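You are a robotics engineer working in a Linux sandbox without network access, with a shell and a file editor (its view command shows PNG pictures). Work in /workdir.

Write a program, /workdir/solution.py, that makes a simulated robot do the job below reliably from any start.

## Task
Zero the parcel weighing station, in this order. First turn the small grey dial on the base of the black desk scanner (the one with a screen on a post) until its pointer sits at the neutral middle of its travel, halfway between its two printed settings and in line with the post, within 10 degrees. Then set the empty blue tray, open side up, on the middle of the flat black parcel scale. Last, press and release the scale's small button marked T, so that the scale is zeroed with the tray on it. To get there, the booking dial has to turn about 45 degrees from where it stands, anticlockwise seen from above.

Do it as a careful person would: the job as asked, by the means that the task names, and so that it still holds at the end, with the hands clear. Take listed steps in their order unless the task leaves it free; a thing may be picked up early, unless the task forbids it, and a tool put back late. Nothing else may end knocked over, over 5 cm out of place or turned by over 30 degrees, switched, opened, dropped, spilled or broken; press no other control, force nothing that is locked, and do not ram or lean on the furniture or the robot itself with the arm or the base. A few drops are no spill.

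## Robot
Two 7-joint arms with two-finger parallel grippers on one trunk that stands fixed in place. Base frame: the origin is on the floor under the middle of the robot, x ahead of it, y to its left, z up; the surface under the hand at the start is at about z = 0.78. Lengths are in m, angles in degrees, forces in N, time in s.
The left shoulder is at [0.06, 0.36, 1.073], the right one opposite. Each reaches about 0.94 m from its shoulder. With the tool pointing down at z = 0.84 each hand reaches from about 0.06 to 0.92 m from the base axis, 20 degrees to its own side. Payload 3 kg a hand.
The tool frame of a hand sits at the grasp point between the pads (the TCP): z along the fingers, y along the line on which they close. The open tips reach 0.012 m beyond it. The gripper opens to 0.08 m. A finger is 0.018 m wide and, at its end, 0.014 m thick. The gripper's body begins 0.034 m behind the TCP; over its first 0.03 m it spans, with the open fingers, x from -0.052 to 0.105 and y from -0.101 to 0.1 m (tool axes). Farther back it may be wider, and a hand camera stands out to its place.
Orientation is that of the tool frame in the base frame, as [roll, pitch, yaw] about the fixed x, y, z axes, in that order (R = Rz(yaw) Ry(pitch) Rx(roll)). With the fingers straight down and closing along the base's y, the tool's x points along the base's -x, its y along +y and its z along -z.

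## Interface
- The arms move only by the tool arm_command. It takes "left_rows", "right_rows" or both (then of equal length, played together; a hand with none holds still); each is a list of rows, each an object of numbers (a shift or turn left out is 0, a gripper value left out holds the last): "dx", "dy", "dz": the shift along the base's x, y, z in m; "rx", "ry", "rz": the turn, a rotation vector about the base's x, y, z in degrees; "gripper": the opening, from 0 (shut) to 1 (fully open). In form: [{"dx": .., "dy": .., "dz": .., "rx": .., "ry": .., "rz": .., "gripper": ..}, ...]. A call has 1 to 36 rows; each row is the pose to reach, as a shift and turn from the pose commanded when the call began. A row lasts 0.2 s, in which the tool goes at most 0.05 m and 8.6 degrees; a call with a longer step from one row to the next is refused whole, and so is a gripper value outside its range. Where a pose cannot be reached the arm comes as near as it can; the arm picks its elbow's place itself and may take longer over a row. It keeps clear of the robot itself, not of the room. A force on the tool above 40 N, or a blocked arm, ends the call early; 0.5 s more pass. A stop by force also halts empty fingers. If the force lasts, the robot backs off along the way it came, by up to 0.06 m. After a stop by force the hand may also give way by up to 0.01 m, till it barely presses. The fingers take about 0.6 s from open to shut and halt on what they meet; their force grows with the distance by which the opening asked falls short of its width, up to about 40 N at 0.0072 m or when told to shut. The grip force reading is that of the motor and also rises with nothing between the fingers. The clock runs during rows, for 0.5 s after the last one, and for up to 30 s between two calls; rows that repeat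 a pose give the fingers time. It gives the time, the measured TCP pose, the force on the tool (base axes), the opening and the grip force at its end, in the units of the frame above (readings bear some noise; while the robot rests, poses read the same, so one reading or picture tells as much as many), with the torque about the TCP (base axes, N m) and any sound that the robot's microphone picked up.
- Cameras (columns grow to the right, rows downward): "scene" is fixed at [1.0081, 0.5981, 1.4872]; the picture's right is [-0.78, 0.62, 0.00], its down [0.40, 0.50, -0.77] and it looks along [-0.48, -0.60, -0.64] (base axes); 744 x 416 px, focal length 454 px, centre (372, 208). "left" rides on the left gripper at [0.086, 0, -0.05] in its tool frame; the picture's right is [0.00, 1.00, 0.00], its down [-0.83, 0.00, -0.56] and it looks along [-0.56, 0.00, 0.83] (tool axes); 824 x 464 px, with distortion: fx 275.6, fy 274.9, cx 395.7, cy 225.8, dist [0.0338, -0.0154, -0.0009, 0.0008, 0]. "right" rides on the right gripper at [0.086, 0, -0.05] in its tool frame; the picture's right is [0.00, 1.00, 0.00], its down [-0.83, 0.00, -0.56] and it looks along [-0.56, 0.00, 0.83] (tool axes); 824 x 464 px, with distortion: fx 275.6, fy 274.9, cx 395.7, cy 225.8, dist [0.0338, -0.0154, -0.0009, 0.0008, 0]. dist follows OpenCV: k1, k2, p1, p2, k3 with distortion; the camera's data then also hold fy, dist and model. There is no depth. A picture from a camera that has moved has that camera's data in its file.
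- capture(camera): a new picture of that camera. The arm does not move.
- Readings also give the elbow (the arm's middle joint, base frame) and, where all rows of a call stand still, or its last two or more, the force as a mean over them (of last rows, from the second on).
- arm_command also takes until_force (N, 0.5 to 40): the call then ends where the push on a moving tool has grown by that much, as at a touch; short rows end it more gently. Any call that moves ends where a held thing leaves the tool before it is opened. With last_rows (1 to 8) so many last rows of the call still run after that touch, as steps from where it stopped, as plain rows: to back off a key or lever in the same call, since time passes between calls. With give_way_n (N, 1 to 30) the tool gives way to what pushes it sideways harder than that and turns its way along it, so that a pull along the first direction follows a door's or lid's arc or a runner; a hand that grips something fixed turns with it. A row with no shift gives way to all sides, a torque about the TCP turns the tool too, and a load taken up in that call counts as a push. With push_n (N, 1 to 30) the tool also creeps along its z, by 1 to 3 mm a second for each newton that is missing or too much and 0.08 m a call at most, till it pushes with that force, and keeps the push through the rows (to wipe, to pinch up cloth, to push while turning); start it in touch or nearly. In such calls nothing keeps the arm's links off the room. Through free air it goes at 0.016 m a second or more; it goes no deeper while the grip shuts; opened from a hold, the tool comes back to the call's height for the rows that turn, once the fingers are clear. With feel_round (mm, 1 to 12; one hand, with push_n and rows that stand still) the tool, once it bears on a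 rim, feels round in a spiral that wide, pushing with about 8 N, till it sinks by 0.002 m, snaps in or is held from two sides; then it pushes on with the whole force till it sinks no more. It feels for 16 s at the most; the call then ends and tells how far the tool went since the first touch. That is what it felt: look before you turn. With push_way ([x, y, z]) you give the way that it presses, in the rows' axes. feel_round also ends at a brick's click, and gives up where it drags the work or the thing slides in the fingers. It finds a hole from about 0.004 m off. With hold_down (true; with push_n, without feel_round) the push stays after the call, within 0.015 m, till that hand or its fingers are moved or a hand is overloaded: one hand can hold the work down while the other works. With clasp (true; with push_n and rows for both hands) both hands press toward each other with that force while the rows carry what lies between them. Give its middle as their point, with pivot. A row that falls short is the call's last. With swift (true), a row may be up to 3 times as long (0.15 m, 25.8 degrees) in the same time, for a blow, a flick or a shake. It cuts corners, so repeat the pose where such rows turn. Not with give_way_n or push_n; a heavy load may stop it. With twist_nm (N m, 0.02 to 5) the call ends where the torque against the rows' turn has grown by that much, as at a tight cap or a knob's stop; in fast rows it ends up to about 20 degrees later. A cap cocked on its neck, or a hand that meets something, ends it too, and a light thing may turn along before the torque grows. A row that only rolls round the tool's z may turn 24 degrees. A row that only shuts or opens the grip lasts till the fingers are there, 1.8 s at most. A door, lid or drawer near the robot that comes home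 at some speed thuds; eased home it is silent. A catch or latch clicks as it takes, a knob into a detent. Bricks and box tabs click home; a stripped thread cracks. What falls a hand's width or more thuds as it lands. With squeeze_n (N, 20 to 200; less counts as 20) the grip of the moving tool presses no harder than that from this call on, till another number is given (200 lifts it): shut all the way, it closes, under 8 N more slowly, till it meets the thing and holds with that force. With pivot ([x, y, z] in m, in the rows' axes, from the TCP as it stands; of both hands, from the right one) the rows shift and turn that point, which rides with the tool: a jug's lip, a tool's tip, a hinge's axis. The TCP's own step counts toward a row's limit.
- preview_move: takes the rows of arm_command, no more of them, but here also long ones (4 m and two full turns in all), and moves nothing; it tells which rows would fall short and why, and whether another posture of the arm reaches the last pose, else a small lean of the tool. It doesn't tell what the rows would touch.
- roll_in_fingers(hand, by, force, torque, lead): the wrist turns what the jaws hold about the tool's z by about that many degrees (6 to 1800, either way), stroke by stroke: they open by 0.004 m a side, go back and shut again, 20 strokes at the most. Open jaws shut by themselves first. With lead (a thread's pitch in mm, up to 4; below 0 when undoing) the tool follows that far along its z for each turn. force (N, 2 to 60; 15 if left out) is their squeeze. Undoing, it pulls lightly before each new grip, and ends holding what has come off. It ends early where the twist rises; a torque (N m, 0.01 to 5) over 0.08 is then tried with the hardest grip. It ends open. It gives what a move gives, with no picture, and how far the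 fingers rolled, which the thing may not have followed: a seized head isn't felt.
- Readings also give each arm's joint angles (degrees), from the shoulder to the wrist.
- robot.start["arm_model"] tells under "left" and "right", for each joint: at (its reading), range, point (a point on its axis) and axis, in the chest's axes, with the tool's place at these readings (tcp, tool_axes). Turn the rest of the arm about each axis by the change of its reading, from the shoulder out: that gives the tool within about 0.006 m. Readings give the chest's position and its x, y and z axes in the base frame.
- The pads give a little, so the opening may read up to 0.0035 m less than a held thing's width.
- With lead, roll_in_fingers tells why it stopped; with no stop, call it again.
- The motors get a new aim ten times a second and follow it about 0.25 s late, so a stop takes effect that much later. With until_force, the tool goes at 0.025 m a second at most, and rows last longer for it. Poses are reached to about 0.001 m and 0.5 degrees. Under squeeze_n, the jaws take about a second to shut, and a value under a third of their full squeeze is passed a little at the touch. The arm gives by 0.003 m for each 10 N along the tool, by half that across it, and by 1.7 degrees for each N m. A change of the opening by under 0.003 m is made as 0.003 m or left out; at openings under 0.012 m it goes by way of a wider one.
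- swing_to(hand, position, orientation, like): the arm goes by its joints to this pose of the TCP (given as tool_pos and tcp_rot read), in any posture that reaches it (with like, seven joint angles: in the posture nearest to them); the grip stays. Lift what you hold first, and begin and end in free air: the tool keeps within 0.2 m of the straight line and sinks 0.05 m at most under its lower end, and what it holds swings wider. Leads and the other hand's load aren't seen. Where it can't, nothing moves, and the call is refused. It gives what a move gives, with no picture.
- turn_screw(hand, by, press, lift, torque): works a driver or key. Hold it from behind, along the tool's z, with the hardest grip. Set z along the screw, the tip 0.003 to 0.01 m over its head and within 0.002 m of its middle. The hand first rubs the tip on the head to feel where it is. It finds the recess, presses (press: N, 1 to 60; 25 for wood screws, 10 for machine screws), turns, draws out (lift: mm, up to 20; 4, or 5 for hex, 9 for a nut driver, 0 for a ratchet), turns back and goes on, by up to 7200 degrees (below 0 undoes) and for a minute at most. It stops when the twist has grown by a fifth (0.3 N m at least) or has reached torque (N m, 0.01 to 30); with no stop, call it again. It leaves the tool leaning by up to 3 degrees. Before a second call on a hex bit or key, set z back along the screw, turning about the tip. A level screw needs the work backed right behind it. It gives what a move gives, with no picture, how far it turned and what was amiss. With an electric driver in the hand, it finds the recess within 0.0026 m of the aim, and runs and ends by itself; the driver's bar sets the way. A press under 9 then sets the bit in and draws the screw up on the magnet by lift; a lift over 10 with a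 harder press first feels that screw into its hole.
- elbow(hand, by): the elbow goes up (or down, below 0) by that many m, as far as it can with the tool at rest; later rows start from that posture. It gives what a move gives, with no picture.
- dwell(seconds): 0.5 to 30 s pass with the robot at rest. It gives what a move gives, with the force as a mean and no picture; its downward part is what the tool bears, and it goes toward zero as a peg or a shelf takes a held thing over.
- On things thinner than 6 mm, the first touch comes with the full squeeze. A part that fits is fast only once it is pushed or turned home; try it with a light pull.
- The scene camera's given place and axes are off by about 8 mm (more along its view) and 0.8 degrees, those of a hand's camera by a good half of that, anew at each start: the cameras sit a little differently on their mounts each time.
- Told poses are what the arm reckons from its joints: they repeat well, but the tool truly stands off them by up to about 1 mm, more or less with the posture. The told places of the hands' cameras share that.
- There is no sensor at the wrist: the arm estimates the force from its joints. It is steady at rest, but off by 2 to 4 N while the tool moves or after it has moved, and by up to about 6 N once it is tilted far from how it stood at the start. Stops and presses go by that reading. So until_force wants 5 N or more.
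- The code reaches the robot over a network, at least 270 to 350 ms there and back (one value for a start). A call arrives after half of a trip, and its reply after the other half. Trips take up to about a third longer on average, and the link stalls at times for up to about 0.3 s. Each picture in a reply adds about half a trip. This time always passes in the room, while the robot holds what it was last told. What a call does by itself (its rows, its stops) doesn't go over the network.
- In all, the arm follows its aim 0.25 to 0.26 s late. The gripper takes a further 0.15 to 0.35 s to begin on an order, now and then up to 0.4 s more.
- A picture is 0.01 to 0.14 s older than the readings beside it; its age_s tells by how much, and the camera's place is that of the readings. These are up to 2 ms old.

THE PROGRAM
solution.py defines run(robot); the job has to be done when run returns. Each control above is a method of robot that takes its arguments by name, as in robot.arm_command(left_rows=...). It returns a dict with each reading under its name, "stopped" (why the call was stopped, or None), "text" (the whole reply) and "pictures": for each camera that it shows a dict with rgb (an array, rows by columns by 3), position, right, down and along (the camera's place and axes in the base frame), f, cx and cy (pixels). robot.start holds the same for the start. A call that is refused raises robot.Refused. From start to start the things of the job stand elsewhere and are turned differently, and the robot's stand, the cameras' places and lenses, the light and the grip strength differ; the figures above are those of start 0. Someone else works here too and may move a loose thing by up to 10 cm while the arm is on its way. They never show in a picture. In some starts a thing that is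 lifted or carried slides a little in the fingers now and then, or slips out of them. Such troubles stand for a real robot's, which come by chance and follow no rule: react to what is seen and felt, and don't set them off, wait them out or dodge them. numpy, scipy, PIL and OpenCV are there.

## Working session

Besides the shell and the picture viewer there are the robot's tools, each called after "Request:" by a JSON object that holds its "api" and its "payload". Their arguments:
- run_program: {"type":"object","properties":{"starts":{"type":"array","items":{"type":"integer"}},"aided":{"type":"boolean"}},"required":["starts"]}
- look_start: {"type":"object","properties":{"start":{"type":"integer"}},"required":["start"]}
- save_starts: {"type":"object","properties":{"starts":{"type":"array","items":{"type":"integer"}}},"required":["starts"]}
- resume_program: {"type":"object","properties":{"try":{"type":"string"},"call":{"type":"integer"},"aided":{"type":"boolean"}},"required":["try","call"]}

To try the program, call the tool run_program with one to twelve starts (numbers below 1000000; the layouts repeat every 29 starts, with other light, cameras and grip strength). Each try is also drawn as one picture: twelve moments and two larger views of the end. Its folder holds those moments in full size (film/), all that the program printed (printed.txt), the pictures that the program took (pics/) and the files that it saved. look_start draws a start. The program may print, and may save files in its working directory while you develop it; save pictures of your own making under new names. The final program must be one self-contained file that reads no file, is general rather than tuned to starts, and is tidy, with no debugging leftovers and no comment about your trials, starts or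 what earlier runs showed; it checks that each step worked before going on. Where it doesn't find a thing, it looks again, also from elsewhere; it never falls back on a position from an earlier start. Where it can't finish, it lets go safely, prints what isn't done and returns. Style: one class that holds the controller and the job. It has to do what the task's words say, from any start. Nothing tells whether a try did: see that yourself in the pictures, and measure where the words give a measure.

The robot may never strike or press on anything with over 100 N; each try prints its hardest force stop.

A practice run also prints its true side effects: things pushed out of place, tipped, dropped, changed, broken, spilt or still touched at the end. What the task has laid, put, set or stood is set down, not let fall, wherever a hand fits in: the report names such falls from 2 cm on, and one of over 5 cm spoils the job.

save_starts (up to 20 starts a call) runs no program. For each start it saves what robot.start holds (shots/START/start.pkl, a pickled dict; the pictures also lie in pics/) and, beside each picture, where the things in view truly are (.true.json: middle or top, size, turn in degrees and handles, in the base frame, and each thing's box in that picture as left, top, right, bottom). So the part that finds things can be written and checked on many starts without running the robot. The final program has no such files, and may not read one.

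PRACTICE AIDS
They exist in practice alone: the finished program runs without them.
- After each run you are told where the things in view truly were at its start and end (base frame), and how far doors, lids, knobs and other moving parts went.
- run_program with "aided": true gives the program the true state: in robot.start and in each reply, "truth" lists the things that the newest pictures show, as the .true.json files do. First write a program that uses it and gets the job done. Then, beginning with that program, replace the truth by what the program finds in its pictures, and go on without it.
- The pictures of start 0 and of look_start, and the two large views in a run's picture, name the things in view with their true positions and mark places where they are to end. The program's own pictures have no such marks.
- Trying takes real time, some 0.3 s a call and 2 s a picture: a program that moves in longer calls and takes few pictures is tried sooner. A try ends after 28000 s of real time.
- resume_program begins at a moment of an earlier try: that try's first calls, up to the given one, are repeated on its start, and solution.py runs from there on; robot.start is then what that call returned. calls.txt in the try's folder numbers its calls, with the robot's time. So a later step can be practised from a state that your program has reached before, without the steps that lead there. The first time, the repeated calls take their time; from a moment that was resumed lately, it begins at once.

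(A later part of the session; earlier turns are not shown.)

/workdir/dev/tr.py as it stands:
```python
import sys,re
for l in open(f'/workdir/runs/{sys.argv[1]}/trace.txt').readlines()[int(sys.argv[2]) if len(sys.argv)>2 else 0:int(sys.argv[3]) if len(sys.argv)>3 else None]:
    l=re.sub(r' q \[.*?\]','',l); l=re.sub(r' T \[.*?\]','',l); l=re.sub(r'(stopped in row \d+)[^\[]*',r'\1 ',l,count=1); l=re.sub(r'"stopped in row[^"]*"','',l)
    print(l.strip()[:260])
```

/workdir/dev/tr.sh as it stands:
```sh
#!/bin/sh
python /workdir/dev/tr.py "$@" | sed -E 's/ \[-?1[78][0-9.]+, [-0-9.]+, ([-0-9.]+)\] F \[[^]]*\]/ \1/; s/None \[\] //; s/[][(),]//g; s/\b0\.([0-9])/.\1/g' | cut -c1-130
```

Request:
{"api": "run_program", "payload": {"starts": [13,15,12], "aided": true}}

```text
start 13: the program ran to its end; ended at 184 s after 102 calls; force stops 0; side effects: none; picture: runs/027_start13/film.png
truly, at the start (base frame, m): booking dial middle [0.965, 0.18, 0.819], turned to 45.0 degrees (shut -45.0, open 45.0); weighing tray middle [0.357, -0.234, 0.795], turned 69.0 degrees; parcel scale pan top [0.738, 0.18, 0.808], turned -90.0 degrees; parcel scale tare button middle [0.605, 0.099, 0.809], slid to -0.0 (shut 0.0, open 0.002); parcel scale middle [0.72, 0.18, 0.794], turned -90.0 degrees; mailing bag middle [0.615, 0.441, 0.793], turned -164.0 degrees; ink pad middle [0.693, -0.16, 0.787], turned -90.0 degrees; desk scanner middle [0.889, 0.18, 1.032], turned -90.0 degrees; ink pad lid middle [0.766, -0.16, 0.784], turned to 178.0 degrees (shut 0.0, open 178.0); scanner trigger middle [0.959, -0.25, 0.885], slid to -0.0 (shut 0.0, open 0.004); print key middle [0.898, -0.1, 0.858], slid to -0.0 (shut 0.0, open 0.003); rubber stamp middle [0.72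, -0.03, 0.819], turned -90.0 degrees; mailing bag middle [0.879, 0.432, 0.796], turned -104.0 degrees; delivery card middle [0.58, -0.06, 0.78], turned -90.0 degrees; hand scanner middle [0.961, -0.25, 0.866], turned -90.0 degrees; printer lid latch middle [0.933, -0.105, 0.864], slid to -0.0 (shut 0.0, open 0.006)
truly, at the end (base frame, m): booking dial middle [0.965, 0.18, 0.819], turned to 1.9 degrees (shut -45.0, open 45.0); weighing tray middle [0.738, 0.18, 0.823], turned 90.0 degrees; parcel scale pan top [0.738, 0.18, 0.808], turned -90.0 degrees; parcel scale tare button middle [0.605, 0.099, 0.809], slid to -0.0 (shut 0.0, open 0.002); parcel scale middle [0.72, 0.18, 0.794], turned -90.0 degrees; rubber stamp middle [0.72, -0.03, 0.819], turned -90.0 degrees; delivery card middle [0.573, -0.055, 0.78], turned -96.0 degrees; stained parcel middle [0.39, 0.0, 0.832], turned -90.0 degrees; mailing bag middle [0.615, 0.441, 0.793], turned -164.0 degrees; printer power switch middle [0.897, -0.02, 0.859], turned to -12.0 degrees (shut -12.0, open 12.0); desk scanner middle [0.889, 0.18, 1.032], turned -90.0 degrees; ink pad middle [0.693, -0.16, 0.787], turned -90.0 degrees; clear key middle [0.975, 0.085, 0.813], slid to -0.0 (shut 0.0, open 0.003); print key middle [0.898, -0.1, 0.858], slid to -0.0 (shut 0.0, open 0.003); ink pad lid middle [0.766, -0.16, 0.784], turned to 178.0 degrees (shut 0.0, open 178.0); scanner power switch middle [0.975, 0.275, 0.814], turned to -12.0 degrees (shut -12.0, open 12.0)
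truly, parts that move: booking dial turns from -45 (shut) to 45 (open) degrees: 45 at the start, 1.9 to 45 on the way, 1.9 at the end; parcel scale tare button slides from 0 (shut) to 2 (open) mm: -0 at the start, -0 to 1.6 on the way, -0 at the end; ink pad lid turns from 0 (shut) to 178 (open) degrees: 178 at the start, 178 to 178 on the way, 178 at the end; scanner trigger slides from 0 (shut) to 4 (open) mm: -0 at the start, -0 to -0 on the way, -0 at the end; print key slides from 0 (shut) to 3 (open) mm: -0 at the start, -0 to -0 on the way, -0 at the end; printer lid latch slides from 0 (shut) to 6 (open) mm: -0 at the start, -0 to -0 on the way, -0 at the end; printer power switch turns from -12 (shut) to 12 (open) degrees: -12 at the start, -12 to -12 on the way, -12 at the end; scanner power switch turns from -12 (shut) to 12 (open) degrees: -12 at the start, -12 to -12 on the way, -12 at the end
The dial's pointer is -2.4 degrees from its middle.
Tray at [ 0.358 -0.234] 70, grip 70 [0.035 0.086] 0.00 obst 3805
HANG end [ 0.454 -0.178  0.919 86.502 -0.2  ] 0.0088
The tray has slipped in the fingers.
Tray at [ 0.53  -0.212] 90, grip 90 [0.    0.086] -0.30 obst 3805
The tray is 2 mm from the middle of the scale, and the display reads 0 g.

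start 15: the program ran to its end; ended at 191 s after 104 calls; force stops 0; side effects: none; picture: runs/027_start15/film.png
truly, at the start (base frame, m): booking dial middle [0.915, 0.23, 0.819], turned to 45.0 degrees (shut -45.0, open 45.0); weighing tray middle [0.395, -0.23, 0.795], turned -2.0 degrees; parcel scale pan top [0.688, 0.23, 0.808], turned -90.0 degrees; parcel scale tare button middle [0.555, 0.149, 0.809], slid to -0.0 (shut 0.0, open 0.002); ink pad middle [0.643, -0.11, 0.787], turned -90.0 degrees; parcel scale middle [0.67, 0.23, 0.794], turned -90.0 degrees; rubber stamp middle [0.67, 0.02, 0.819], turned -90.0 degrees; ink pad lid middle [0.716, -0.11, 0.784], turned to 178.0 degrees (shut 0.0, open 178.0); delivery card middle [0.53, -0.01, 0.78], turned -90.0 degrees; print key middle [0.848, -0.05, 0.858], slid to -0.0 (shut 0.0, open 0.003); mailing bag middle [0.565, 0.491, 0.793], turned -164.0 degrees; stained parcel middle [0.34, 0.05, 0.832], turned -90.0 degrees; printer lid latch middle [0.883, -0.055, 0.864], slid to -0.0 (shut 0.0, open 0.006); scanner trigger middle [0.909, -0.2, 0.885], slid to -0.0 (shut 0.0, open 0.004); printer power switch middle [0.847, 0.03, 0.859], turned to -12.0 degrees (shut -12.0, open 12.0); hand scanner middle [0.911, -0.2, 0.866], turned -90.0 degrees
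truly, at the end (base frame, m): booking dial middle [0.915, 0.23, 0.819], turned to -1.9 degrees (shut -45.0, open 45.0); weighing tray middle [0.687, 0.231, 0.823], turned -90.0 degrees; parcel scale pan top [0.688, 0.23, 0.808], turned -90.0 degrees; parcel scale tare button middle [0.555, 0.149, 0.809], slid to -0.0 (shut 0.0, open 0.002); parcel scale middle [0.67, 0.23, 0.794], turned -90.0 degrees; rubber stamp middle [0.67, 0.02, 0.819], turned -90.0 degrees; delivery card middle [0.532, -0.008, 0.78], turned -89.0 degrees; stained parcel middle [0.34, 0.05, 0.832], turned -90.0 degrees; mailing bag middle [0.565, 0.491, 0.793], turned -164.0 degrees; printer power switch middle [0.847, 0.03, 0.859], turned to -12.0 degrees (shut -12.0, open 12.0); desk scanner middle [0.839, 0.23, 1.032], turned -90.0 degrees; ink pad middle [0.643, -0.11, 0.787], turned -90.0 degrees; clear key middle [0.925, 0.135, 0.813], slid to -0.0 (shut 0.0, open 0.003); print key middle [0.848, -0.05, 0.858], slid to -0.0 (shut 0.0, open 0.003); ink pad lid middle [0.716, -0.11, 0.784], turned to 178.0 degrees (shut 0.0, open 178.0); label printer middle [0.896, -0.01, 0.82], turned -90.0 degrees
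truly, parts that move: booking dial turns from -45 (shut) to 45 (open) degrees: 45 at the start, -1.9 to 45 on the way, -1.9 at the end; parcel scale tare button slides from 0 (shut) to 2 (open) mm: -0 at the start, -0 to 1.5 on the way, -0 at the end; ink pad lid turns from 0 (shut) to 178 (open) degrees: 178 at the start, 178 to 178 on the way, 178 at the end; print key slides from 0 (shut) to 3 (open) mm: -0 at the start, -0 to -0 on the way, -0 at the end; printer lid latch slides from 0 (shut) to 6 (open) mm: -0 at the start, -0 to -0 on the way, -0 at the end; scanner trigger slides from 0 (shut) to 4 (open) mm: -0 at the start, -0 to -0 on the way, -0 at the end; printer power switch turns from -12 (shut) to 12 (open) degrees: -12 at the start, -12 to -12 on the way, -12 at the end; clear key slides from 0 (shut) to 3 (open) mm: -0 at the start, -0 to -0 on the way, -0 at the end
The dial's pointer is 1.3 degrees from its middle.
Tray at [ 0.395 -0.231] -2, grip 178 [0.    0.086] -0.06 obst 3580
HANG mid [ 4.19000e-01 -2.60000e-01  9.18000e-01  1.29599e+02  1.00000e-01] 0.0088
The tray has slipped in the fingers.
Tray at [ 0.492 -0.255] 110, grip 110 [0.    0.086] -0.24 obst 3580
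The tray is 2 mm from the middle of the scale, and the display reads 0 g.

start 12: the program ran to its end; ended at 172 s after 93 calls; force stops 0; side effects: none; picture: runs/027_start12/film.png
truly, at the start (base frame, m): booking dial middle [0.965, 0.18, 0.819], turned to 45.0 degrees (shut -45.0, open 45.0); weighing tray middle [0.376, -0.234, 0.795], turned -123.0 degrees; parcel scale pan top [0.738, 0.18, 0.808], turned -90.0 degrees; parcel scale tare button middle [0.605, 0.099, 0.809], slid to -0.0 (shut 0.0, open 0.002); ink pad middle [0.694, -0.16, 0.787], turned -90.0 degrees; rubber stamp middle [0.72, -0.03, 0.819], turned -90.0 degrees; ink pad lid middle [0.766, -0.16, 0.784], turned to 178.0 degrees (shut 0.0, open 178.0); delivery card middle [0.58, -0.06, 0.78], turned -90.0 degrees; print key middle [0.898, -0.1, 0.858], slid to -0.0 (shut 0.0, open 0.003); printer power switch middle [0.897, -0.02, 0.859], turned to -12.0 degrees (shut -12.0, open 12.0); printer lid latch middle [0.933, -0.105, 0.864], slid to -0.0 (shut 0.0, open 0.006); mailing bag middle [0.615, 0.441, 0.793], turned -164.0 degrees; scanner trigger middle [0.959, -0.25, 0.885], slid to -0.0 (shut 0.0, open 0.004); hand scanner middle [0.962, -0.25, 0.866], turned -90.0 degrees; label printer middle [0.946, -0.06, 0.82], turned -90.0 degrees; stained parcel middle [0.39, 0.0, 0.832], turned -90.0 degrees
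truly, at the end (base frame, m): booking dial middle [0.965, 0.18, 0.819], turned to 1.3 degrees (shut -45.0, open 45.0); weighing tray middle [0.739, 0.179, 0.823], turned -90.0 degrees; parcel scale pan top [0.738, 0.18, 0.808], turned -90.0 degrees; parcel scale tare button middle [0.605, 0.099, 0.809], slid to -0.0 (shut 0.0, open 0.002); parcel scale middle [0.72, 0.18, 0.794], turned -90.0 degrees; rubber stamp middle [0.72, -0.03, 0.819], turned -90.0 degrees; delivery card middle [0.58, -0.06, 0.78], turned -90.0 degrees; stained parcel middle [0.39, 0.0, 0.832], turned -90.0 degrees; mailing bag middle [0.615, 0.441, 0.793], turned -164.0 degrees; printer power switch middle [0.897, -0.02, 0.859], turned to -12.0 degrees (shut -12.0, open 12.0); desk scanner middle [0.889, 0.18, 1.032], turned -90.0 degrees; ink pad middle [0.694, -0.16, 0.787], turned -90.0 degrees; clear key middle [0.975, 0.085, 0.813], slid to -0.0 (shut 0.0, open 0.003); print key middle [0.898, -0.1, 0.858], slid to -0.0 (shut 0.0, open 0.003); scanner power switch middle [0.974, 0.275, 0.814], turned to -12.0 degrees (shut -12.0, open 12.0); ink pad lid middle [0.766, -0.16, 0.784], turned to 178.0 degrees (shut 0.0, open 178.0)
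truly, parts that move: booking dial turns from -45 (shut) to 45 (open) degrees: 45 at the start, 1.3 to 45 on the way, 1.3 at the end; parcel scale tare button slides from 0 (shut) to 2 (open) mm: -0 at the start, -0 to 1.5 on the way, -0 at the end; ink pad lid turns from 0 (shut) to 178 (open) degrees: 178 at the start, 178 to 178 on the way, 178 at the end; print key slides from 0 (shut) to 3 (open) mm: -0 at the start, -0 to -0 on the way, -0 at the end; printer power switch turns from -12 (shut) to 12 (open) degrees: -12 at the start, -12 to -12 on the way, -12 at the end; printer lid latch slides from 0 (shut) to 6 (open) mm: -0 at the start, -0 to -0 on the way, -0 at the end; scanner trigger slides from 0 (shut) to 4 (open) mm: -0 at the start, -0 to -0 on the way, -0 at the end; scanner power switch turns from -12 (shut) to 12 (open) degrees: -12 at the start, -12 to -12 on the way, -12 at the end
The dial's pointer is -1.3 degrees from its middle.
Tray at [ 0.374 -0.232] 57, grip 57 [0.    0.086] -0.11 obst 3760
HANG lane [ 0.476 -0.208  0.918 86.8   -0.   ] 0.0
The tray has slipped in the fingers.
Tray at [ 0.558 -0.214] 87, grip 87 [0.    0.086] -0.29 obst 3760
The tray is 3 mm from the middle of the scale, and the display reads 0 g.
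```

```bash
cd /workdir && cp dev/src_v2.py solution.py && for s in 13 15 12; do sh dev/tr.sh 027_start$s 54 80 | awk '{k=$3 $4 $5; if (substr($3,1,3) substr($4,1,4) substr($5,1,3) $12 != last) print; last=substr($3,1,3) substr($4,1,4) substr($5,1,3) $12}' | head -16 | cut -c1-110; echo; done
```

```text
55 101.6 .4545 -.1765 .9182 86.6 w .0097 .542 -.217 .893 87.0 2 .873 .913 .58 -.06 -90.0
58 105.3 .4944 -.1781 .9175 89.9 w .009 .558 -.213 .844 90.0 36 .775 .912 .581 -.06 -89.0
59 109.3 .4398 -.1763 .8592 90.0 w .0098 .523 -.211 .816 90.0 14 .778 .853 .573 -.055 -96.0
60 112.8 .44 -.1764 .8171 90.0 w .0098 stopped in row 13  .53 -.212 .795 90.0 0 .78 .81 .573 -.055 -96.0
61 114.2 .4402 -.1769 .8172 90.0 w .0098 stopped in row 3  .53 -.212 .795 90.0 0 .78 .81 .573 -.055 -96.0
62 116.3 .4395 -.1763 .8144 90.1 w .0398 .53 -.212 .795 90.0 0 .78 .81 .573 -.055 -96.0
63 117.9 .4399 -.1761 .864 90.1 w .0398 .53 -.212 .795 90.0 0 .78 .81 .573 -.055 -96.0
64 119.2 .4398 -.1765 .9173 90.1 w .0398 .53 -.212 .795 90.0 0 .78 .81 .573 -.055 -96.0
65 120.8 .4519 -.171 .9194 90.4 w .0798 .53 -.212 .795 90.0 0 .78 .81 .573 -.055 -96.0
66 122.8 .4504 -.1715 1.0995 89.5 w .0798 .53 -.212 .795 90.0 0 .78 .81 .573 -.055 -96.0
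67 capture .53 -.212 .795 90.0 0 .78 .81 .573 -.055 -96.0
68 126.0 .4505 -.1719 .9176 89.7 w .0798 .53 -.212 .795 90.0 0 .78 .81 .573 -.055 -96.0
69 127.6 .4443 -.212 .9185 90.6 w .0477 .53 -.212 .795 90.0 0 .78 .81 .573 -.055 -96.0
70 131.4 .4448 -.2117 .8447 90.0 w .0477 .53 -.212 .795 90.0 0 .78 .81 .573 -.055 -96.0
71 capture .53 -.212 .795 90.0 0 .78 .81 .573 -.055 -96.0
72 134.7 .4444 -.2119 .7976 90.0 w .0477 .53 -.212 .795 90.0 0 .78 .81 .573 -.055 -96.0

55 104.4 .4196 -.2595 .918 129.6 w .0099 .488 -.202 .893 -50.0 2 .874 .911 .532 -.008 -89.0
56 106.3 .4196 -.2593 .9189 129.6 w .0091 .467 -.219 .846 -51.0 38 .775 .916 .532 -.008 -89.0
57 107.9 .4194 -.2597 .9178 129.6 w .0088 .467 -.219 .845 -50.0 38 .775 .915 .532 -.008 -89.0
58 109.3 .4299 -.2348 .9168 109.9 w .0088 .489 -.212 .845 -70.0 37 .775 .914 .532 -.008 -89.0
59 113.4 .4073 -.285 .8606 110.1 w .0099 .485 -.255 .817 -70.0 15 .778 .856 .532 -.008 -89.0
60 117.1 .4081 -.2856 .8145 110.0 w .0099 stopped in row 14  .492 -.254 .795 -70.0 0 .78 .81 .532 -.008 -89.0
61 118.6 .4078 -.2861 .8144 110.1 w .0099 stopped in row 3  .492 -.255 .795 -70.0 0 .78 .81 .532 -.008 -89.0
62 120.6 .4073 -.2851 .8109 110.0 w .04 .492 -.254 .795 -70.0 0 .78 .81 .532 -.008 -89.0
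63 122.3 .4069 -.2848 .8608 110.0 w .04 .492 -.254 .795 -70.0 0 .78 .81 .532 -.008 -89.0
64 123.6 .4078 -.285 .9186 110.0 w .04 .492 -.254 .795 -70.0 0 .78 .81 .532 -.008 -89.0
65 125.4 .4383 -.1804 .9182 90.1 w .0801 .492 -.254 .795 -70.0 0 .78 .81 .532 -.008 -89.0
66 127.3 .4376 -.1812 1.0997 90.0 w .0801 .492 -.254 .795 -70.0 0 .78 .81 .532 -.008 -89.0
67 capture .492 -.254 .795 -70.0 0 .78 .81 .532 -.008 -89.0
68 130.4 .438 -.1813 .918 89.8 w .0801 .492 -.254 .795 -70.0 0 .78 .81 .532 -.008 -89.0
69 132.3 .4117 -.2846 .918 110.3 w .0481 .492 -.254 .795 -70.0 0 .78 .81 .532 -.008 -89.0
70 136.1 .4118 -.2842 .8454 110.2 w .0481 .492 -.254 .795 -70.0 0 .78 .81 .532 -.008 -89.0

55 106.5 .4756 -.2081 .9182 87.3 w .0 .56 -.216 .795 -93.0 0 .78 .81 .58 -.06 -90.0
57 109.2 .45 -.1727 .9178 89.9 w .0799 .56 -.216 .795 -93.0 0 .78 .81 .58 -.06 -90.0
58 111.0 .4498 -.1725 1.1002 89.8 w .0799 .56 -.216 .795 -93.0 0 .78 .81 .58 -.06 -90.0
59 capture .56 -.216 .795 -93.0 0 .78 .81 .58 -.06 -90.0
60 113.8 .4499 -.1727 .9188 89.9 w .0799 .56 -.216 .795 -93.0 0 .78 .81 .58 -.06 -90.0
61 116.4 .4712 -.2096 .9161 86.8 w .0479 .56 -.216 .795 -93.0 0 .78 .81 .58 -.06 -90.0
62 120.9 .4718 -.2089 .8458 86.8 w .0479 .56 -.216 .795 -93.0 0 .78 .81 .58 -.06 -90.0
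63 capture .56 -.216 .795 -93.0 0 .78 .81 .58 -.06 -90.0
64 124.3 .472 -.2097 .7977 86.3 w .0479 .56 -.216 .795 -93.0 0 .78 .81 .58 -.06 -90.0
65 126.3 .472 -.2096 .7977 86.4 w .0023 .558 -.216 .795 -94.0 0 .78 .81 .58 -.06 -90.0
66 127.9 .4714 -.2091 .8226 86.8 w .0023 .558 -.215 .819 -93.0 1 .802 .837 .58 -.06 -90.0
67 129.3 .4713 -.2089 .87 86.8 w .0023 .558 -.215 .867 -93.0 0 .851 .883 .58 -.06 -90.0
68 130.8 .4719 -.2102 .9183 86.3 w .0023 .558 -.217 .916 -94.0 0 .9 .931 .58 -.06 -90.0
69 132.0 .4947 -.1934 .9185 90.5 w .0023 .581 -.194 .916 -89.0 0 .9 .932 .58 -.06 -90.0
70 133.2 .4944 -.1535 .9175 90.5 w .0023 .581 -.154 .914 -89.0 0 .899 .93 .58 -.06 -90.0
71 134.5 .4939 -.112 .9188 90.5 w .0023 .58 -.112 .916 -89.0 0 .899 .932 .58 -.06 -90.0
```

```bash
cd /workdir && md5sum solution.py dev/src.py dev/src_v2.py && cat dev/mk.sh && cat dev/src.py
```

```text
ce6668360277584e22be720b333c4884  solution.py
1481a9daace6b2a36cc468ef714f74d1  dev/src.py
ce6668360277584e22be720b333c4884  dev/src_v2.py
#!/bin/sh
cd /workdir; if [ "$1" = t ]; then cat dev/src.py dev/trace.txt > solution.py; else cp dev/src.py solution.py; fi; python -c "import solution"
"""Zero the parcel weighing station: centre the scanner's dial, set the tray on the scale, press T.

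The left arm does the work and finds everything with its hand camera; the right arm waits at the side.
A pose is (x, y, z, azimuth, tilt): the azimuth is the direction in which the camera's side of the hand
faces, and the tilt leans the fingers from straight down towards it. Lengths in m, angles in degrees.
"""
from itertools import product
from types import SimpleNamespace

import cv2
import numpy as np
from scipy.optimize import minimize
from scipy.spatial.transform import Rotation

TABLE = 0.78
TRAVEL = TABLE + 0.15           # the hand passes over the things on the table and under the scanner's head
SHOULDER = np.array([0.06, 0.36])
REACH = 0.795                   # from the shoulder on the level, with the fingers pointing down
VIEW_REACH = 0.66               # the same with the camera looking down from high up

KEY_LEVEL = TABLE + 0.035       # tops of the scanner's yellow key and red switch
KEY_SPAN = 0.19                 # from the key to the switch
KEYS_AHEAD = 0.010              # from the dial's axis to the line between them
STRIPE_RISE = 0.0195            # the pointer's red stripe above that level
STRIPE_RADIUS = 0.0085          # from the dial's axis to the stripe's middle
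KNOB_GRIP = 0.015               # the grasp point above that level, with the pads beside the knob
DIAL_TOLERANCE = 4.0

PAN_TOP = TABLE + 0.028
DISPLAY = (0.024, 0.0595)
DISPLAY_TO_PAN = 0.133
DISPLAY_TO_BUTTON = 0.081
BUTTON_TOP = PAN_TOP + 0.003

TRAY = np.array([0.25, 0.19, 0.03])
TRAY_WALL = 0.086               # from the tray's middle to a long wall
GRIP_DEPTH = 0.0125             # of the grasp point under the rim, so that the pads close below its lip
TRAY_TOLERANCE = 0.008          # from the middle of the pan; it widens with each correction
TRAY_UNMOVED = 0.012            # two looks at a tray that has stayed in place agree this well

ROW_KEYS = ("dx", "dy", "dz", "rx", "ry", "rz")


class WeighingStation:
    """Moves the arms, reads the pictures and does the three steps of the job."""

    def __init__(self, robot):
        self.robot = robot
        self.reading = robot.start
        picture = robot.start["pictures"]["left"]
        axes = np.array([picture["right"], picture["down"], picture["along"]])
        self.tool_in_camera = axes @ self.attitude().as_matrix()
        self.tcp_in_camera = axes @ (self.pose()[:3] - picture["position"])
        self.scale = None
        self.obstacles = np.zeros((0, 3))
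        self.failed_grips = []
        self.placings = 0
        self.holding = False
        self.done = {"the dial at its middle": False, "the tray on the scale": False, "the scale zeroed": False}

    # ---- Geometry

    @staticmethod
    def unit(angle):
        return np.array([np.cos(np.radians(angle)), np.sin(np.radians(angle))])

    @staticmethod
    def bearing(vector):
        return np.degrees(np.arctan2(vector[1], vector[0]))

    @staticmethod
    def wrap(angle, period=360):
        return (angle + period / 2) % period - period / 2

    def axes(self, heading):
        """Rows: the level directions along the heading and to its left."""
        return np.array([self.unit(heading), self.unit(heading + 90)])

    @staticmethod
    def towards(start, goal, distance):
        return start + (goal - start) * distance / max(distance, np.linalg.norm(goal - start))

    def within_reach(self, point, reach=REACH):
        return self.towards(SHOULDER, point, reach)

    # ---- Motion

    def attitude(self, hand="left"):
        return Rotation.from_euler("xyz", self.reading[f"{hand}_tcp_rot"], degrees=True)

    def pose(self, hand="left"):
        """The measured pose, with the azimuth between -90 and 270, as the wrist can turn."""
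        _, closing, fingers = self.attitude(hand).as_matrix().T
        azimuth = self.bearing(closing) + 90
        tilt = np.degrees(np.arctan2(fingers[:2] @ self.unit(azimuth), -fingers[2]))
        return np.array([*self.reading[f"{hand}_tool_pos"], azimuth, tilt])

    def opening(self):
        return self.reading["left_gripper_width"]

    def move(self, goal, step=0.04, grip=None, hold=0, hand="left", **options):
        """Go straight to a pose. False where a touch, trouble with the load or the arm's reach ends the move."""
        now, goal = self.pose(hand), np.array(goal, float)
        count = max(1, np.linalg.norm((goal - now)[:3]) / step, np.linalg.norm((goal - now)[3:]) / 7)
        path = np.linspace(now, goal, int(np.ceil(count)) + 1)[1:]
        path = np.vstack([path, *[goal] * hold])
        for part in np.array_split(path, int(np.ceil(len(path) / 24))):
            turns = Rotation.from_euler("ZYX", [(azimuth, -tilt, 180) for azimuth, tilt in part[:, 3:]], degrees=True)
            turns = (turns * self.attitude(hand).inv()).as_rotvec(degrees=True)
            rows = [dict(zip(ROW_KEYS, row)) for row in np.c_[part[:, :3] - self.pose(hand)[:3], turns].tolist()]
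            if grip is not None:
                rows = [dict(row, gripper=grip) for row in rows]
            self.reading = self.robot.arm_command(**{f"{hand}_rows": rows}, **options)
            if self.holding and self.opening() < 0.001:
                self.holding = False
                return False
            if self.reading["stopped"]:
                if self.holding or "until_force" in options:
                    return False
                raise RuntimeError(f"the {hand} arm was stopped: {self.reading['stopped']}")
        return np.linalg.norm((self.pose(hand) - goal)[:3]) < 0.02

    def move_to_height(self, height, **options):
        x, y, _, azimuth, tilt = self.pose()
        return self.move((x, y, height, azimuth, tilt), **options)

    def set_grip(self, opening, **options):
        self.move(self.pose(), grip=opening, hold=5, **options)

    def travel(self, goal, **options):
        """Go to a pose on the level, so as to stay clear of what is on the table and of the scanner's head."""
        x, y, z, azimuth, tilt = goal
        level = max(TRAVEL, min(z, self.pose()[2]))
        if abs(self.pose()[2] - level) > 0.025:
            self.move_to_height(level)
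        if abs(z - level) > 0.025:
            self.move((x, y, level, azimuth, tilt), **options)
        self.move(goal, **options)

    # ---- Pictures

    def look(self):
        picture = self.robot.capture(camera="left")["pictures"]["left"]
        axes = np.array([picture["right"], picture["down"], picture["along"]])
        return SimpleNamespace(rgb=cv2.GaussianBlur(picture["rgb"].astype(np.float32), (0, 0), 0.7), lens=picture,
                               axes=axes, origin=self.pose()[:3] - self.tcp_in_camera @ axes)

    def search(self, name, find, poses, go=None):
        """Look from one pose after another until the thing is found."""
        for pose in poses:
            (go or self.move)(pose)
            found = find(self.look())
            if found is not None:
                return found
        raise RuntimeError(f"{name} was not found")

    @staticmethod
    def colours(view, points):
        """Colours at a grid of points in the camera's axes, and which of the points are in the picture."""
        lens = view.lens
        depth = np.maximum(points[..., 2], 1e-3)
        x, y = points[..., 0] / depth, points[..., 1] / depth
        r2 = np.minimum(x * x + y * y, 4.0)
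        k1, k2, p1, p2, k3 = lens.get("dist", np.zeros(5))
        radial = 1 + r2 * (k1 + r2 * (k2 + r2 * k3))
        u = lens["cx"] + lens["f"] * (x * radial + 2 * p1 * x * y + p2 * (r2 + 2 * x * x))
        v = lens["cy"] + lens.get("fy", lens["f"]) * (y * radial + 2 * p2 * x * y + p1 * (r2 + 2 * y * y))
        rows, columns = view.rgb.shape[:2]
        seen = (r2 < 4.0) & (u >= 0) & (u <= columns - 1) & (v >= 0) & (v <= rows - 1)
        rgb = cv2.remap(view.rgb, u.astype(np.float32), v.astype(np.float32), cv2.INTER_LINEAR)
        return rgb * seen[..., None], seen

    def plan(self, view, level, centre, half, cell, heading=0.0):
        """The picture redrawn as a map of one level: its colours, which cells are seen, and where they lie."""
        grid = np.meshgrid(*(np.arange(-round(h / cell), round(h / cell) + 1) * cell for h in half))
        xy = np.asarray(centre) + np.dstack(grid) @ self.axes(heading)
        points = np.dstack([xy, np.full(xy.shape[:2], level)])
        return (*self.colours(view, (points - view.origin) @ view.axes.T), xy)

    def find_pads(self, view):
        """Fit the outline of the open pads to the picture. Gives the grasp point in the camera's axes."""
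        face = 500 * self.opening()
        profile = [(4, 11.5), (-3, 11.5), (-5, 11.4), (-7.5, 10), (-8.7, 7.5), (-8.8, -1), (-8.8, -3), (-8.8, -5)]
        edges, outward = [], []
        for side in (-1, 1):
            edges += [(x, side * face, z) for x, z in profile]
            outward += [(0, -side, 0)] * len(profile)
            for depth in (2, 3.5, 5, 6.5):
                edges += [(7.0, side * (face + depth), 10.5), (-8.8, side * (face + depth), -6.5)]
                outward += [(0.6, 0, 0.8), (-0.6, 0, -0.8)]
        edges, outward = (np.array(mm) / 1000 @ self.tool_in_camera.T for mm in (edges, outward))

        def beside(places, gap):
            points = np.atleast_2d(places)[:, None] + edges
            return [self.colours(view, points + sign * gap * outward)[0].mean(-1) + 5 for sign in (1, -1)]

        steps = np.linspace(-0.018, 0.018, 31)
        places = self.tcp_in_camera + np.stack(np.meshgrid(steps, steps, steps), -1).reshape(-1, 3)
        outside, inside = beside(places, 1.2)
        best = places[np.minimum(np.log(outside / inside), 0.5).mean(1).argmax()]
        simplex = best + np.vstack([np.zeros(3), 0.0008 * np.eye(3)])
        best = minimize(lambda place: -np.subtract(*beside(place, 0.5)).mean(), best, method="Nelder-Mead",
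                        options={"initial_simplex": simplex, "xatol": 2e-5}).x
        outside, inside = beside(best, 1.2)
        return best if np.mean(outside > 1.2 * inside) > 0.8 else None

    @staticmethod
    def spots(strength, xy, size):
        """Middles and strengths of the spots that are about this many cells across."""
        strength = cv2.morphologyEx(cv2.GaussianBlur(strength, (0, 0), size / 10), cv2.MORPH_TOPHAT,
                                    np.ones((3 * size, 3 * size), np.uint8))
        peak = cv2.dilate(strength, np.ones((2 * size + 1, 2 * size + 1), np.uint8))
        mask = ((strength > 0.5 * peak) & (peak > 8)).astype(np.uint8)
        found = []
        for outline in cv2.findContours(mask, cv2.RETR_EXTERNAL, cv2.CHAIN_APPROX_NONE)[0]:
            spot = cv2.fillConvexPoly(np.zeros_like(mask), cv2.convexHull(outline), 1) > 0
            if 0.2 < spot.sum() / size ** 2 < 3:
                found.append((xy[spot].mean(0), strength[spot].max()))
        return found

    def find_scanner(self, view, centre, half, cell):
        """The scanner's dark panel bears a yellow key and a red switch, with the dial between them."""
        rgb, _, xy = self.plan(view, KEY_LEVEL, centre, half, cell)
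        red, green, blue = np.moveaxis(rgb, -1, 0)
        keys = self.spots(np.minimum(red, green) - blue, xy, round(0.018 / cell))
        switches = self.spots(red - np.maximum(green, blue), xy, round(0.018 / cell))
        best, best_score = None, 0.35
        for key, yellowness in keys:
            for switch, redness in switches:
                span, heading = np.linalg.norm(switch - key), self.wrap(self.bearing(switch - key) - 90)
                if abs(span / KEY_SPAN - 1) > 0.12 or abs(heading) > 50:
                    continue
                panel = self.plan(view, KEY_LEVEL, (key + switch) / 2, (0.025, 0.075), 0.002, heading)[0]
                score = min(yellowness, redness) / (np.percentile(panel.max(-1), 60) + 5)
                if score > best_score:
                    sight = np.append((key + switch) / 2, KEY_LEVEL) - view.origin
                    x, y, level = view.origin + sight * KEY_SPAN / span
                    best = SimpleNamespace(axis=(x, y) - KEYS_AHEAD * self.unit(heading), level=level, heading=heading)
                    best_score = score
        return best

    def find_dial(self, view, near):
        """The dial from close by, with the angle of its pointer, anticlockwise from the line to the post."""
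        dial = self.find_scanner(view, near.axis, (0.09, 0.16), 0.0005)
        if dial is None:
            return None
        rgb, _, xy = self.plan(view, dial.level + STRIPE_RISE, dial.axis, (0.022, 0.022), 0.00025)
        redness = rgb[..., 0] - rgb[..., 1:].mean(-1)
        redness -= np.median(redness)
        if redness.max() < 10:
            return None
        _, labels, stats, _ = cv2.connectedComponentsWithStats((redness > 0.45 * redness.max()).astype(np.uint8))
        stripe = xy[labels == 1 + stats[1:, cv2.CC_STAT_AREA].argmax()]
        spread, directions = np.linalg.eigh(np.cov(stripe.T, bias=True))
        if not 0.008 < np.sqrt(12 * spread[1]) < 0.018 or spread[0] > spread[1] / 6:
            return None
        dial.angle = self.wrap(self.bearing(directions[:, 1]) - dial.heading, 180)
        dial.axis = stripe.mean(0) - STRIPE_RADIUS * self.unit(dial.heading + dial.angle)
        return dial

    def find_scale(self, view):
        """The scale has a pale display on its black top, and the button marked T to the right of that."""
        cell = 0.001
        rgb, _, xy = self.plan(view, PAN_TOP, view.origin[:2], (0.35, 0.45), cell)
        grey = rgb[..., 1]
        mask = grey > np.maximum(0.62 * cv2.dilate(grey, np.ones((15, 15), np.uint8)),
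                                 1.5 * cv2.erode(grey, np.ones((25, 25), np.uint8)))
        for outline in cv2.findContours(mask.astype(np.uint8), cv2.RETR_LIST, cv2.CHAIN_APPROX_NONE)[0]:
            middle, size, angle = cv2.minAreaRect(outline)
            if np.abs(np.sort(size) * cell - DISPLAY).max() > 0.004 or cv2.contourArea(outline) < 0.85 * np.prod(size):
                continue
            display = xy[0, 0] + np.array(middle) * cell
            for heading in angle + np.array([0, 180] if size[0] < size[1] else [90, 270]):
                pale, around = (np.median(self.plan(view, PAN_TOP, display, half, cell, heading)[0][..., 1])
                                for half in ((0.01, 0.026), (0.018, 0.07)))
                guess = display + DISPLAY_TO_BUTTON * self.unit(heading - 90)
                patch, seen, places = self.plan(view, BUTTON_TOP, guess, (0.011, 0.011), cell / 2, heading)
                dark, white = np.median(patch[..., 1]), patch[..., 1].max()
< truncated lines 285-359 >
...array(match)
        height = levels[match.argmax(0)]
        rival = np.where(np.abs(levels[:, None, None] - height) > 0.022, match, 0).max(0)
        sure = (match.max(0) > np.maximum(3, 2 * rival)) & (height > TABLE + 0.045) & (height < levels[-1])
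        sure = cv2.morphologyEx(sure.astype(np.uint8), cv2.MORPH_OPEN, np.ones((3, 3), np.uint8)) > 0
        return np.c_[places[0][sure], height[sure]]

    # ---- The dial

    def prepare(self):
        """Make room, find the scanner from afar, turn the camera to the front and learn how it sits on the hand."""
        self.move((0.40, -0.66, 1.17, 130, 0), hand="right")
        dial = self.search("the scanner", lambda view: self.find_scanner(view, (0.85, 0.1), (0.3, 0.5), 0.002),
                           [(0.52, 0.22, 1.06, 180, -12), (0.54, 0.08, 1.03, 180, -20), (0.54, 0.34, 1.03, 180, -20),
                            (0.50, -0.10, 1.10, 180, -12)])
        self.move((0.48, 0.33, 1.02, 180, 0), grip=1)
        self.move((0.48, 0.33, 1.02, 0, 0))
        self.tcp_in_camera = self.search("the outline of the pads", self.find_pads,
                                         [(0.50, 0.33, 1.00, 0, 18), (0.50, 0.40, 0.96, 0, 14),
                                          (0.50, 0.27, 0.94, 0, 18), (0.54, 0.36, 1.00, 0, 8)])
        self.scale = self.search("the scale", self.find_scale,
                                 [(0.54, y, 0.98, 0, 22) for y in (0.2, 0.05, 0.35)] + [(0.60, 0.15, 0.94, 0, 28)])
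        return dial

    def by_dial(self, dial, ahead, left, up, tilt=45):
        return (*(dial.axis + (ahead, left) @ self.axes(dial.heading)), dial.level + up, dial.heading, tilt)

    def read_dial(self, dial, ahead, up, tilt):
        poses = [self.by_dial(dial, ahead - back, left, up + back / 2, tilt)
                 for back, left in ((0, 0), (0.015, 0.015), (0.015, -0.015), (0.03, 0))]
        return self.search("the dial's pointer", lambda view: self.find_dial(view, dial), poses,
                           lambda pose: self.move(pose, step=0.015))

    def turn_knob(self, dial, trim):
        """Push the knob's tail out of its detent with one pad, then line the knob up between both."""
        def go(ahead, left, step, force):
            return self.move(self.by_dial(dial, ahead, left, KNOB_GRIP), step=step, until_force=force)

        side = np.sign(dial.angle)
        free = go(-0.015, 0, 0.005, 10)
        if free and abs(dial.angle) > 20:
            free = go(-0.015, side * 0.005, 0.003, 18) and go(-0.021, side * 0.014, 0.0015, 18)
        if free and go(-0.017, trim, 0.004, 12):
            self.set_grip(0, squeeze_n=20)
            self.set_grip(0.5, squeeze_n=200)
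        else:
            print("The hand has met something at the dial.")
            self.move_to_height(dial.level + 0.04, step=0.008)

    def centre_dial(self, dial):
        self.travel(self.by_dial(dial, -0.22, 0, 0.105, tilt=25), grip=0.5)
        dial = self.read_dial(dial, -0.11, 0.085, 38)
        dial = self.read_dial(dial, -0.035, 0.05, 45)
        trim = 0.0
        for _ in range(6):
            if abs(dial.angle) <= DIAL_TOLERANCE:
                break
            if abs(dial.angle) <= 20:
                trim += STRIPE_RADIUS * np.radians(dial.angle)
            self.turn_knob(dial, trim)
            dial = self.read_dial(dial, -0.035, 0.05, 45)
        self.move(self.by_dial(dial, -0.22, 0, 0.105, tilt=25), step=0.03)
        print(f"The dial's pointer is {dial.angle:.1f} degrees from its middle.")
        if abs(dial.angle) > 2 * DIAL_TOLERANCE:
            raise RuntimeError("the dial does not stay at its middle")
        self.done["the dial at its middle"] = True

    # ---- The tray

    def on_scale(self, point):
        return bool(np.all(np.abs(self.axes(self.scale.heading) @ (point - self.scale.pan)) < 0.125))

    def centred(self, tray):
        """Whether the tray lies on the middle of the pan, crosswise, which leaves the button free."""
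        return (np.linalg.norm(tray.centre - self.scale.pan) < TRAY_TOLERANCE * np.clip(self.placings, 1, 4) ** 0.5
                and abs(self.wrap(tray.yaw - self.scale.heading - 90, 180)) < 6)

    def inspect_scale(self):
        """Look at the scale from above and give the tray, if it is on it. The tray may hide the display."""
        for ahead, left, height in ((0.03, -0.02, 0.95), (0.01, -0.06, 0.94), (0.02, 0.02, 0.93)):
            place = self.scale.display + (ahead, left) @ self.axes(self.scale.heading)
            self.travel((*place, height, self.scale.heading, 22), grip=0)
            view = self.look()
            scale = self.find_scale(view)
            self.scale = scale or self.scale
            tray = self.find_tray(view, PAN_TOP + TRAY[2], self.scale.pan, 0.17)
            if tray and not self.on_scale(tray.centre):
                tray = None
            if scale or (tray and not self.centred(tray)):
                return tray
        raise RuntimeError("the scale's display and button were not found")

    def survey_table(self):
        """Map what stands tall on the free side of the table."""
        views = []
        for x, y in ((0.44, -0.04), (0.36, -0.02), (0.38, -0.10)):
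            self.travel((x, y, 1.12, 90, 24), grip=1)
            views.append(self.look())
        self.obstacles = self.find_obstacles(views)

    def locate_tray(self, *likely):
        """Look down on the place where the tray should be, then on the rest of the table and on the scale."""
        for place in (*likely, (0.38, -0.2), self.scale.pan, (0.48, -0.05), (0.34, -0.24), (0.4, 0.2)):
            if self.on_scale(place):
                tray = self.inspect_scale()
            else:
                x, y = self.within_reach(np.clip(place, (0.34, -0.24), (0.48, 0.25)), VIEW_REACH)
                self.travel((x, y, 1.10, 90, 24), grip=1)
                view = self.look()
                tray = self.find_tray(view, TABLE + TRAY[2], view.origin[:2], 0.3)
                if tray and self.on_scale(tray.centre):
                    tray = self.inspect_scale() or tray
            if tray:
                return tray
        raise RuntimeError("the tray was not found")

    def choose_grip(self, tray):
        """The place on a long wall to take, and the way round to take it, so that the hand has room and reach."""
        tall = self.obstacles[self.obstacles[:, 2] > tray.rim + 0.015, :2]
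        grips = []
        for turn, side, shift in product((0, 180), (-1, 1), (0, -0.035, 0.035, -0.07, 0.07)):
            azimuth = 90 + self.wrap(tray.yaw + turn - 90)
            if abs(azimuth - 90) > 120:
                continue
            offset = np.array([shift, -side * TRAY_WALL])
            point = tray.centre + offset @ self.axes(azimuth)
            goal = self.scale.pan + offset @ self.axes(self.scale.heading + 90)
            ahead, left = self.axes(azimuth) @ (tall - point).T
            gap = np.max([ahead - 0.105, -0.052 - ahead, np.abs(left) - 0.1], axis=0)
            crowding = min(np.sum(gap < 0.005) / 25, 4) + min(np.sum(gap < 0.04) / 200, 0.1)
            overreach = sum(np.linalg.norm(place - self.within_reach(place)) for place in (point, goal))
            awkwardness = 20 * max(0, 0.29 - point[0]) + 0.3 * side + 4 * abs(shift) + abs(azimuth - 90) / 360
            failures = sum(np.exp(-np.linalg.norm(point - failed) / 0.06) for failed in self.failed_grips)
            grips.append(SimpleNamespace(point=point, azimuth=azimuth, offset=offset, goal=goal,
                                         cost=crowding + 200 * overreach + awkwardness + 2 * failures))
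        return min(grips, key=lambda grip: grip.cost)

    def still_there(self, tray):
        """Whether a look from where the hand is shows the tray where it was seen last."""
        now = self.find_tray(self.look(), tray.rim, tray.centre, 0.03, tray.yaw + np.array([0, -4, 4]))
        return (now is not None and np.linalg.norm(now.centre - tray.centre) < TRAY_UNMOVED
                and abs(now.yaw - tray.yaw) < 4)

    def grasp(self, tray, grip, confirmed):
        """Take the wall between the pads. False where the tray has moved or the pads do not hold it."""
        def lower(height, step):
            return self.move((*grip.point, height, grip.azimuth, 0), step=step, until_force=10)

        self.travel((*grip.point, TRAVEL, grip.azimuth, 0), grip=0.6)
        free = lower(tray.rim + 0.035, 0.01)
        if free and not (confirmed or self.still_there(tray)):
            print("The tray has moved.")
            return False
        if not (free and lower(tray.rim - GRIP_DEPTH, 0.005)):
            self.move_to_height(self.pose()[2] + 0.004)
        self.set_grip(0)
        self.holding = 0.001 < self.opening() < 0.013
        if not self.holding:
            print("The pads have missed the tray's wall.")
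            self.failed_grips.append(grip.point)
            self.set_grip(0.6)
        return self.holding

    def ease(self, goal, wall, step):
        """Move the tray a short way at a time. False as soon as it slides, for its lip then spreads the pads."""
        stretches = 1 + int(np.linalg.norm((goal - self.pose())[:3]) / 0.05)
        return all(self.move(pose, step=step) and self.opening() < wall + 0.002
                   for pose in np.linspace(self.pose(), goal, stretches + 1)[1:])

    def carry(self, tray, grip):
        """Bring the tray over the pan, along the front of the scale. False where it is lost or sags over the table."""
        ahead, left = self.axes(self.scale.heading)
        azimuth, wall = self.scale.heading + 90, self.opening()
        height = self.pose()[2] + 0.04 if self.on_scale(tray.centre) else TRAVEL
        if not (self.ease((*grip.point, self.pose()[2] + 0.025, grip.azimuth, 0), wall, 0.008)
                and self.ease((*grip.point, height, grip.azimuth, 0), wall, 0.02)):
            return False
        route = [(*grip.goal, height, azimuth, 0)]
        if not self.on_scale(tray.centre):
            beside = min(0, (tray.centre - self.scale.pan) @ left + 0.02)
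            lane = [grip.goal - 0.16 * ahead + max(beside, offset) * left for offset in (beside, -0.21, -0.05)]
            entry, corner, front = ((*self.within_reach(point), height, azimuth, 0) for point in lane)
            if not self.ease(entry, wall, 0.025):
                return False
            if not self.ease(corner, wall, 0.025):
                if self.holding:
                    self.move(entry, step=0.025)
                return False
            route.insert(0, front)
        return (all(self.move(pose, step=0.025) for pose in route)
                and self.move((*grip.goal, PAN_TOP + 0.06, azimuth, 0), step=0.015))

    def lay_back(self, tray, grip):
        """Lower a sagging tray while backing off, so that its low edge does not plough over the table."""
        x, y, z, azimuth, _ = self.pose()
        place = self.towards(np.array([x, y]), grip.point, 0.055)
        self.move((*place, min(z, tray.rim + 0.05), azimuth, 0), step=0.005, until_force=6)
        self.set_down(tray.rim)

    def set_down(self, rim):
        """Lower the tray until something bears it, then let go with the pads free of its lip."""
        rest = rim - GRIP_DEPTH
        for force in (6, 10):
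            if self.holding and self.pose()[2] > rest + 0.006:
                self.move_to_height(rest - 0.003, step=0.004, until_force=force)
        self.holding = False
        self.move_to_height(max(rest, self.pose()[2] - 0.003), grip=0.5, hold=5)
        self.move_to_height(self.pose()[2] + 0.05, step=0.015)

    def place_tray(self, tray):
        """Take the tray and set it on the pan. After any mishap, find it again and start afresh."""
        confirmed = False
        for _ in range(8):
            grip = self.choose_grip(tray)
            if not self.grasp(tray, grip, confirmed):
                before, tray = tray, self.locate_tray(tray.centre)
                confirmed = np.linalg.norm(tray.centre - before.centre) < TRAY_UNMOVED
            elif self.carry(tray, grip):
                self.set_down(PAN_TOP + TRAY[2])
                self.placings += 1
                return
            else:
                print("The tray has slipped in the fingers.")
                if self.holding:
                    self.lay_back(tray, grip)
                x, y, _, azimuth, _ = self.pose()
                tray, confirmed = self.locate_tray((x, y) - grip.offset @ self.axes(azimuth)), False
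        raise RuntimeError("the tray could not be brought to the scale")

    # ---- The button

    def press_tare(self, tray):
        """Press and release T with the shut fingers, unless the tray has moved in the meantime."""
        hover = (*self.scale.button, BUTTON_TOP + 0.045, self.scale.heading, 0)
        self.travel(hover, grip=0)
        if not self.still_there(tray):
            print("The tray has moved on the scale.")
            return False
        touched = not self.move((*self.scale.button, BUTTON_TOP + 0.004, self.scale.heading, 0),
                                step=0.004, hold=2, until_force=7)
        self.move(hover, step=0.015)
        return touched

    # ---- The job

    def zero_with_tray(self):
        """After every action look at the scale afresh; T is pressed last, with the tray on the middle."""
        pressed = False
        for _ in range(12):
            tray = self.inspect_scale()
            placed = tray is not None and self.centred(tray)
            zeroed = placed and pressed and self.scale.zero
            self.done.update({"the tray on the scale": placed, "the scale zeroed": zeroed})
            if zeroed:
                offset = 1000 * np.linalg.norm(tray.centre - self.scale.pan)
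                print(f"The tray is {offset:.0f} mm from the middle of the scale, and the display reads 0 g.")
                return
            if placed:
                pressed = self.press_tare(tray)
            else:
                pressed = False
                if tray is None:
                    self.survey_table()
                self.place_tray(tray or self.locate_tray())
        raise RuntimeError("the scale does not read zero with the tray on its middle")

    def let_go(self):
        """Put down what is held and take the hand away."""
        if self.holding:
            self.set_down(TABLE + TRAY[2])
        self.set_grip(0.6)
        self.travel((0.50, 0.30, 1.0, self.pose()[3], 0))

    def run(self):
        try:
            self.centre_dial(self.prepare())
            self.zero_with_tray()
        except (RuntimeError, self.robot.Refused) as trouble:
            missing = ", ".join(step for step, done in self.done.items() if not done)
            print(f"Not done: {missing} ({trouble}).")
            try:
                self.let_go()
            except (RuntimeError, self.robot.Refused) as trouble:
                print(f"The hand could not be taken away ({trouble}).")


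def run(robot):
    WeighingStation(robot).run()
```

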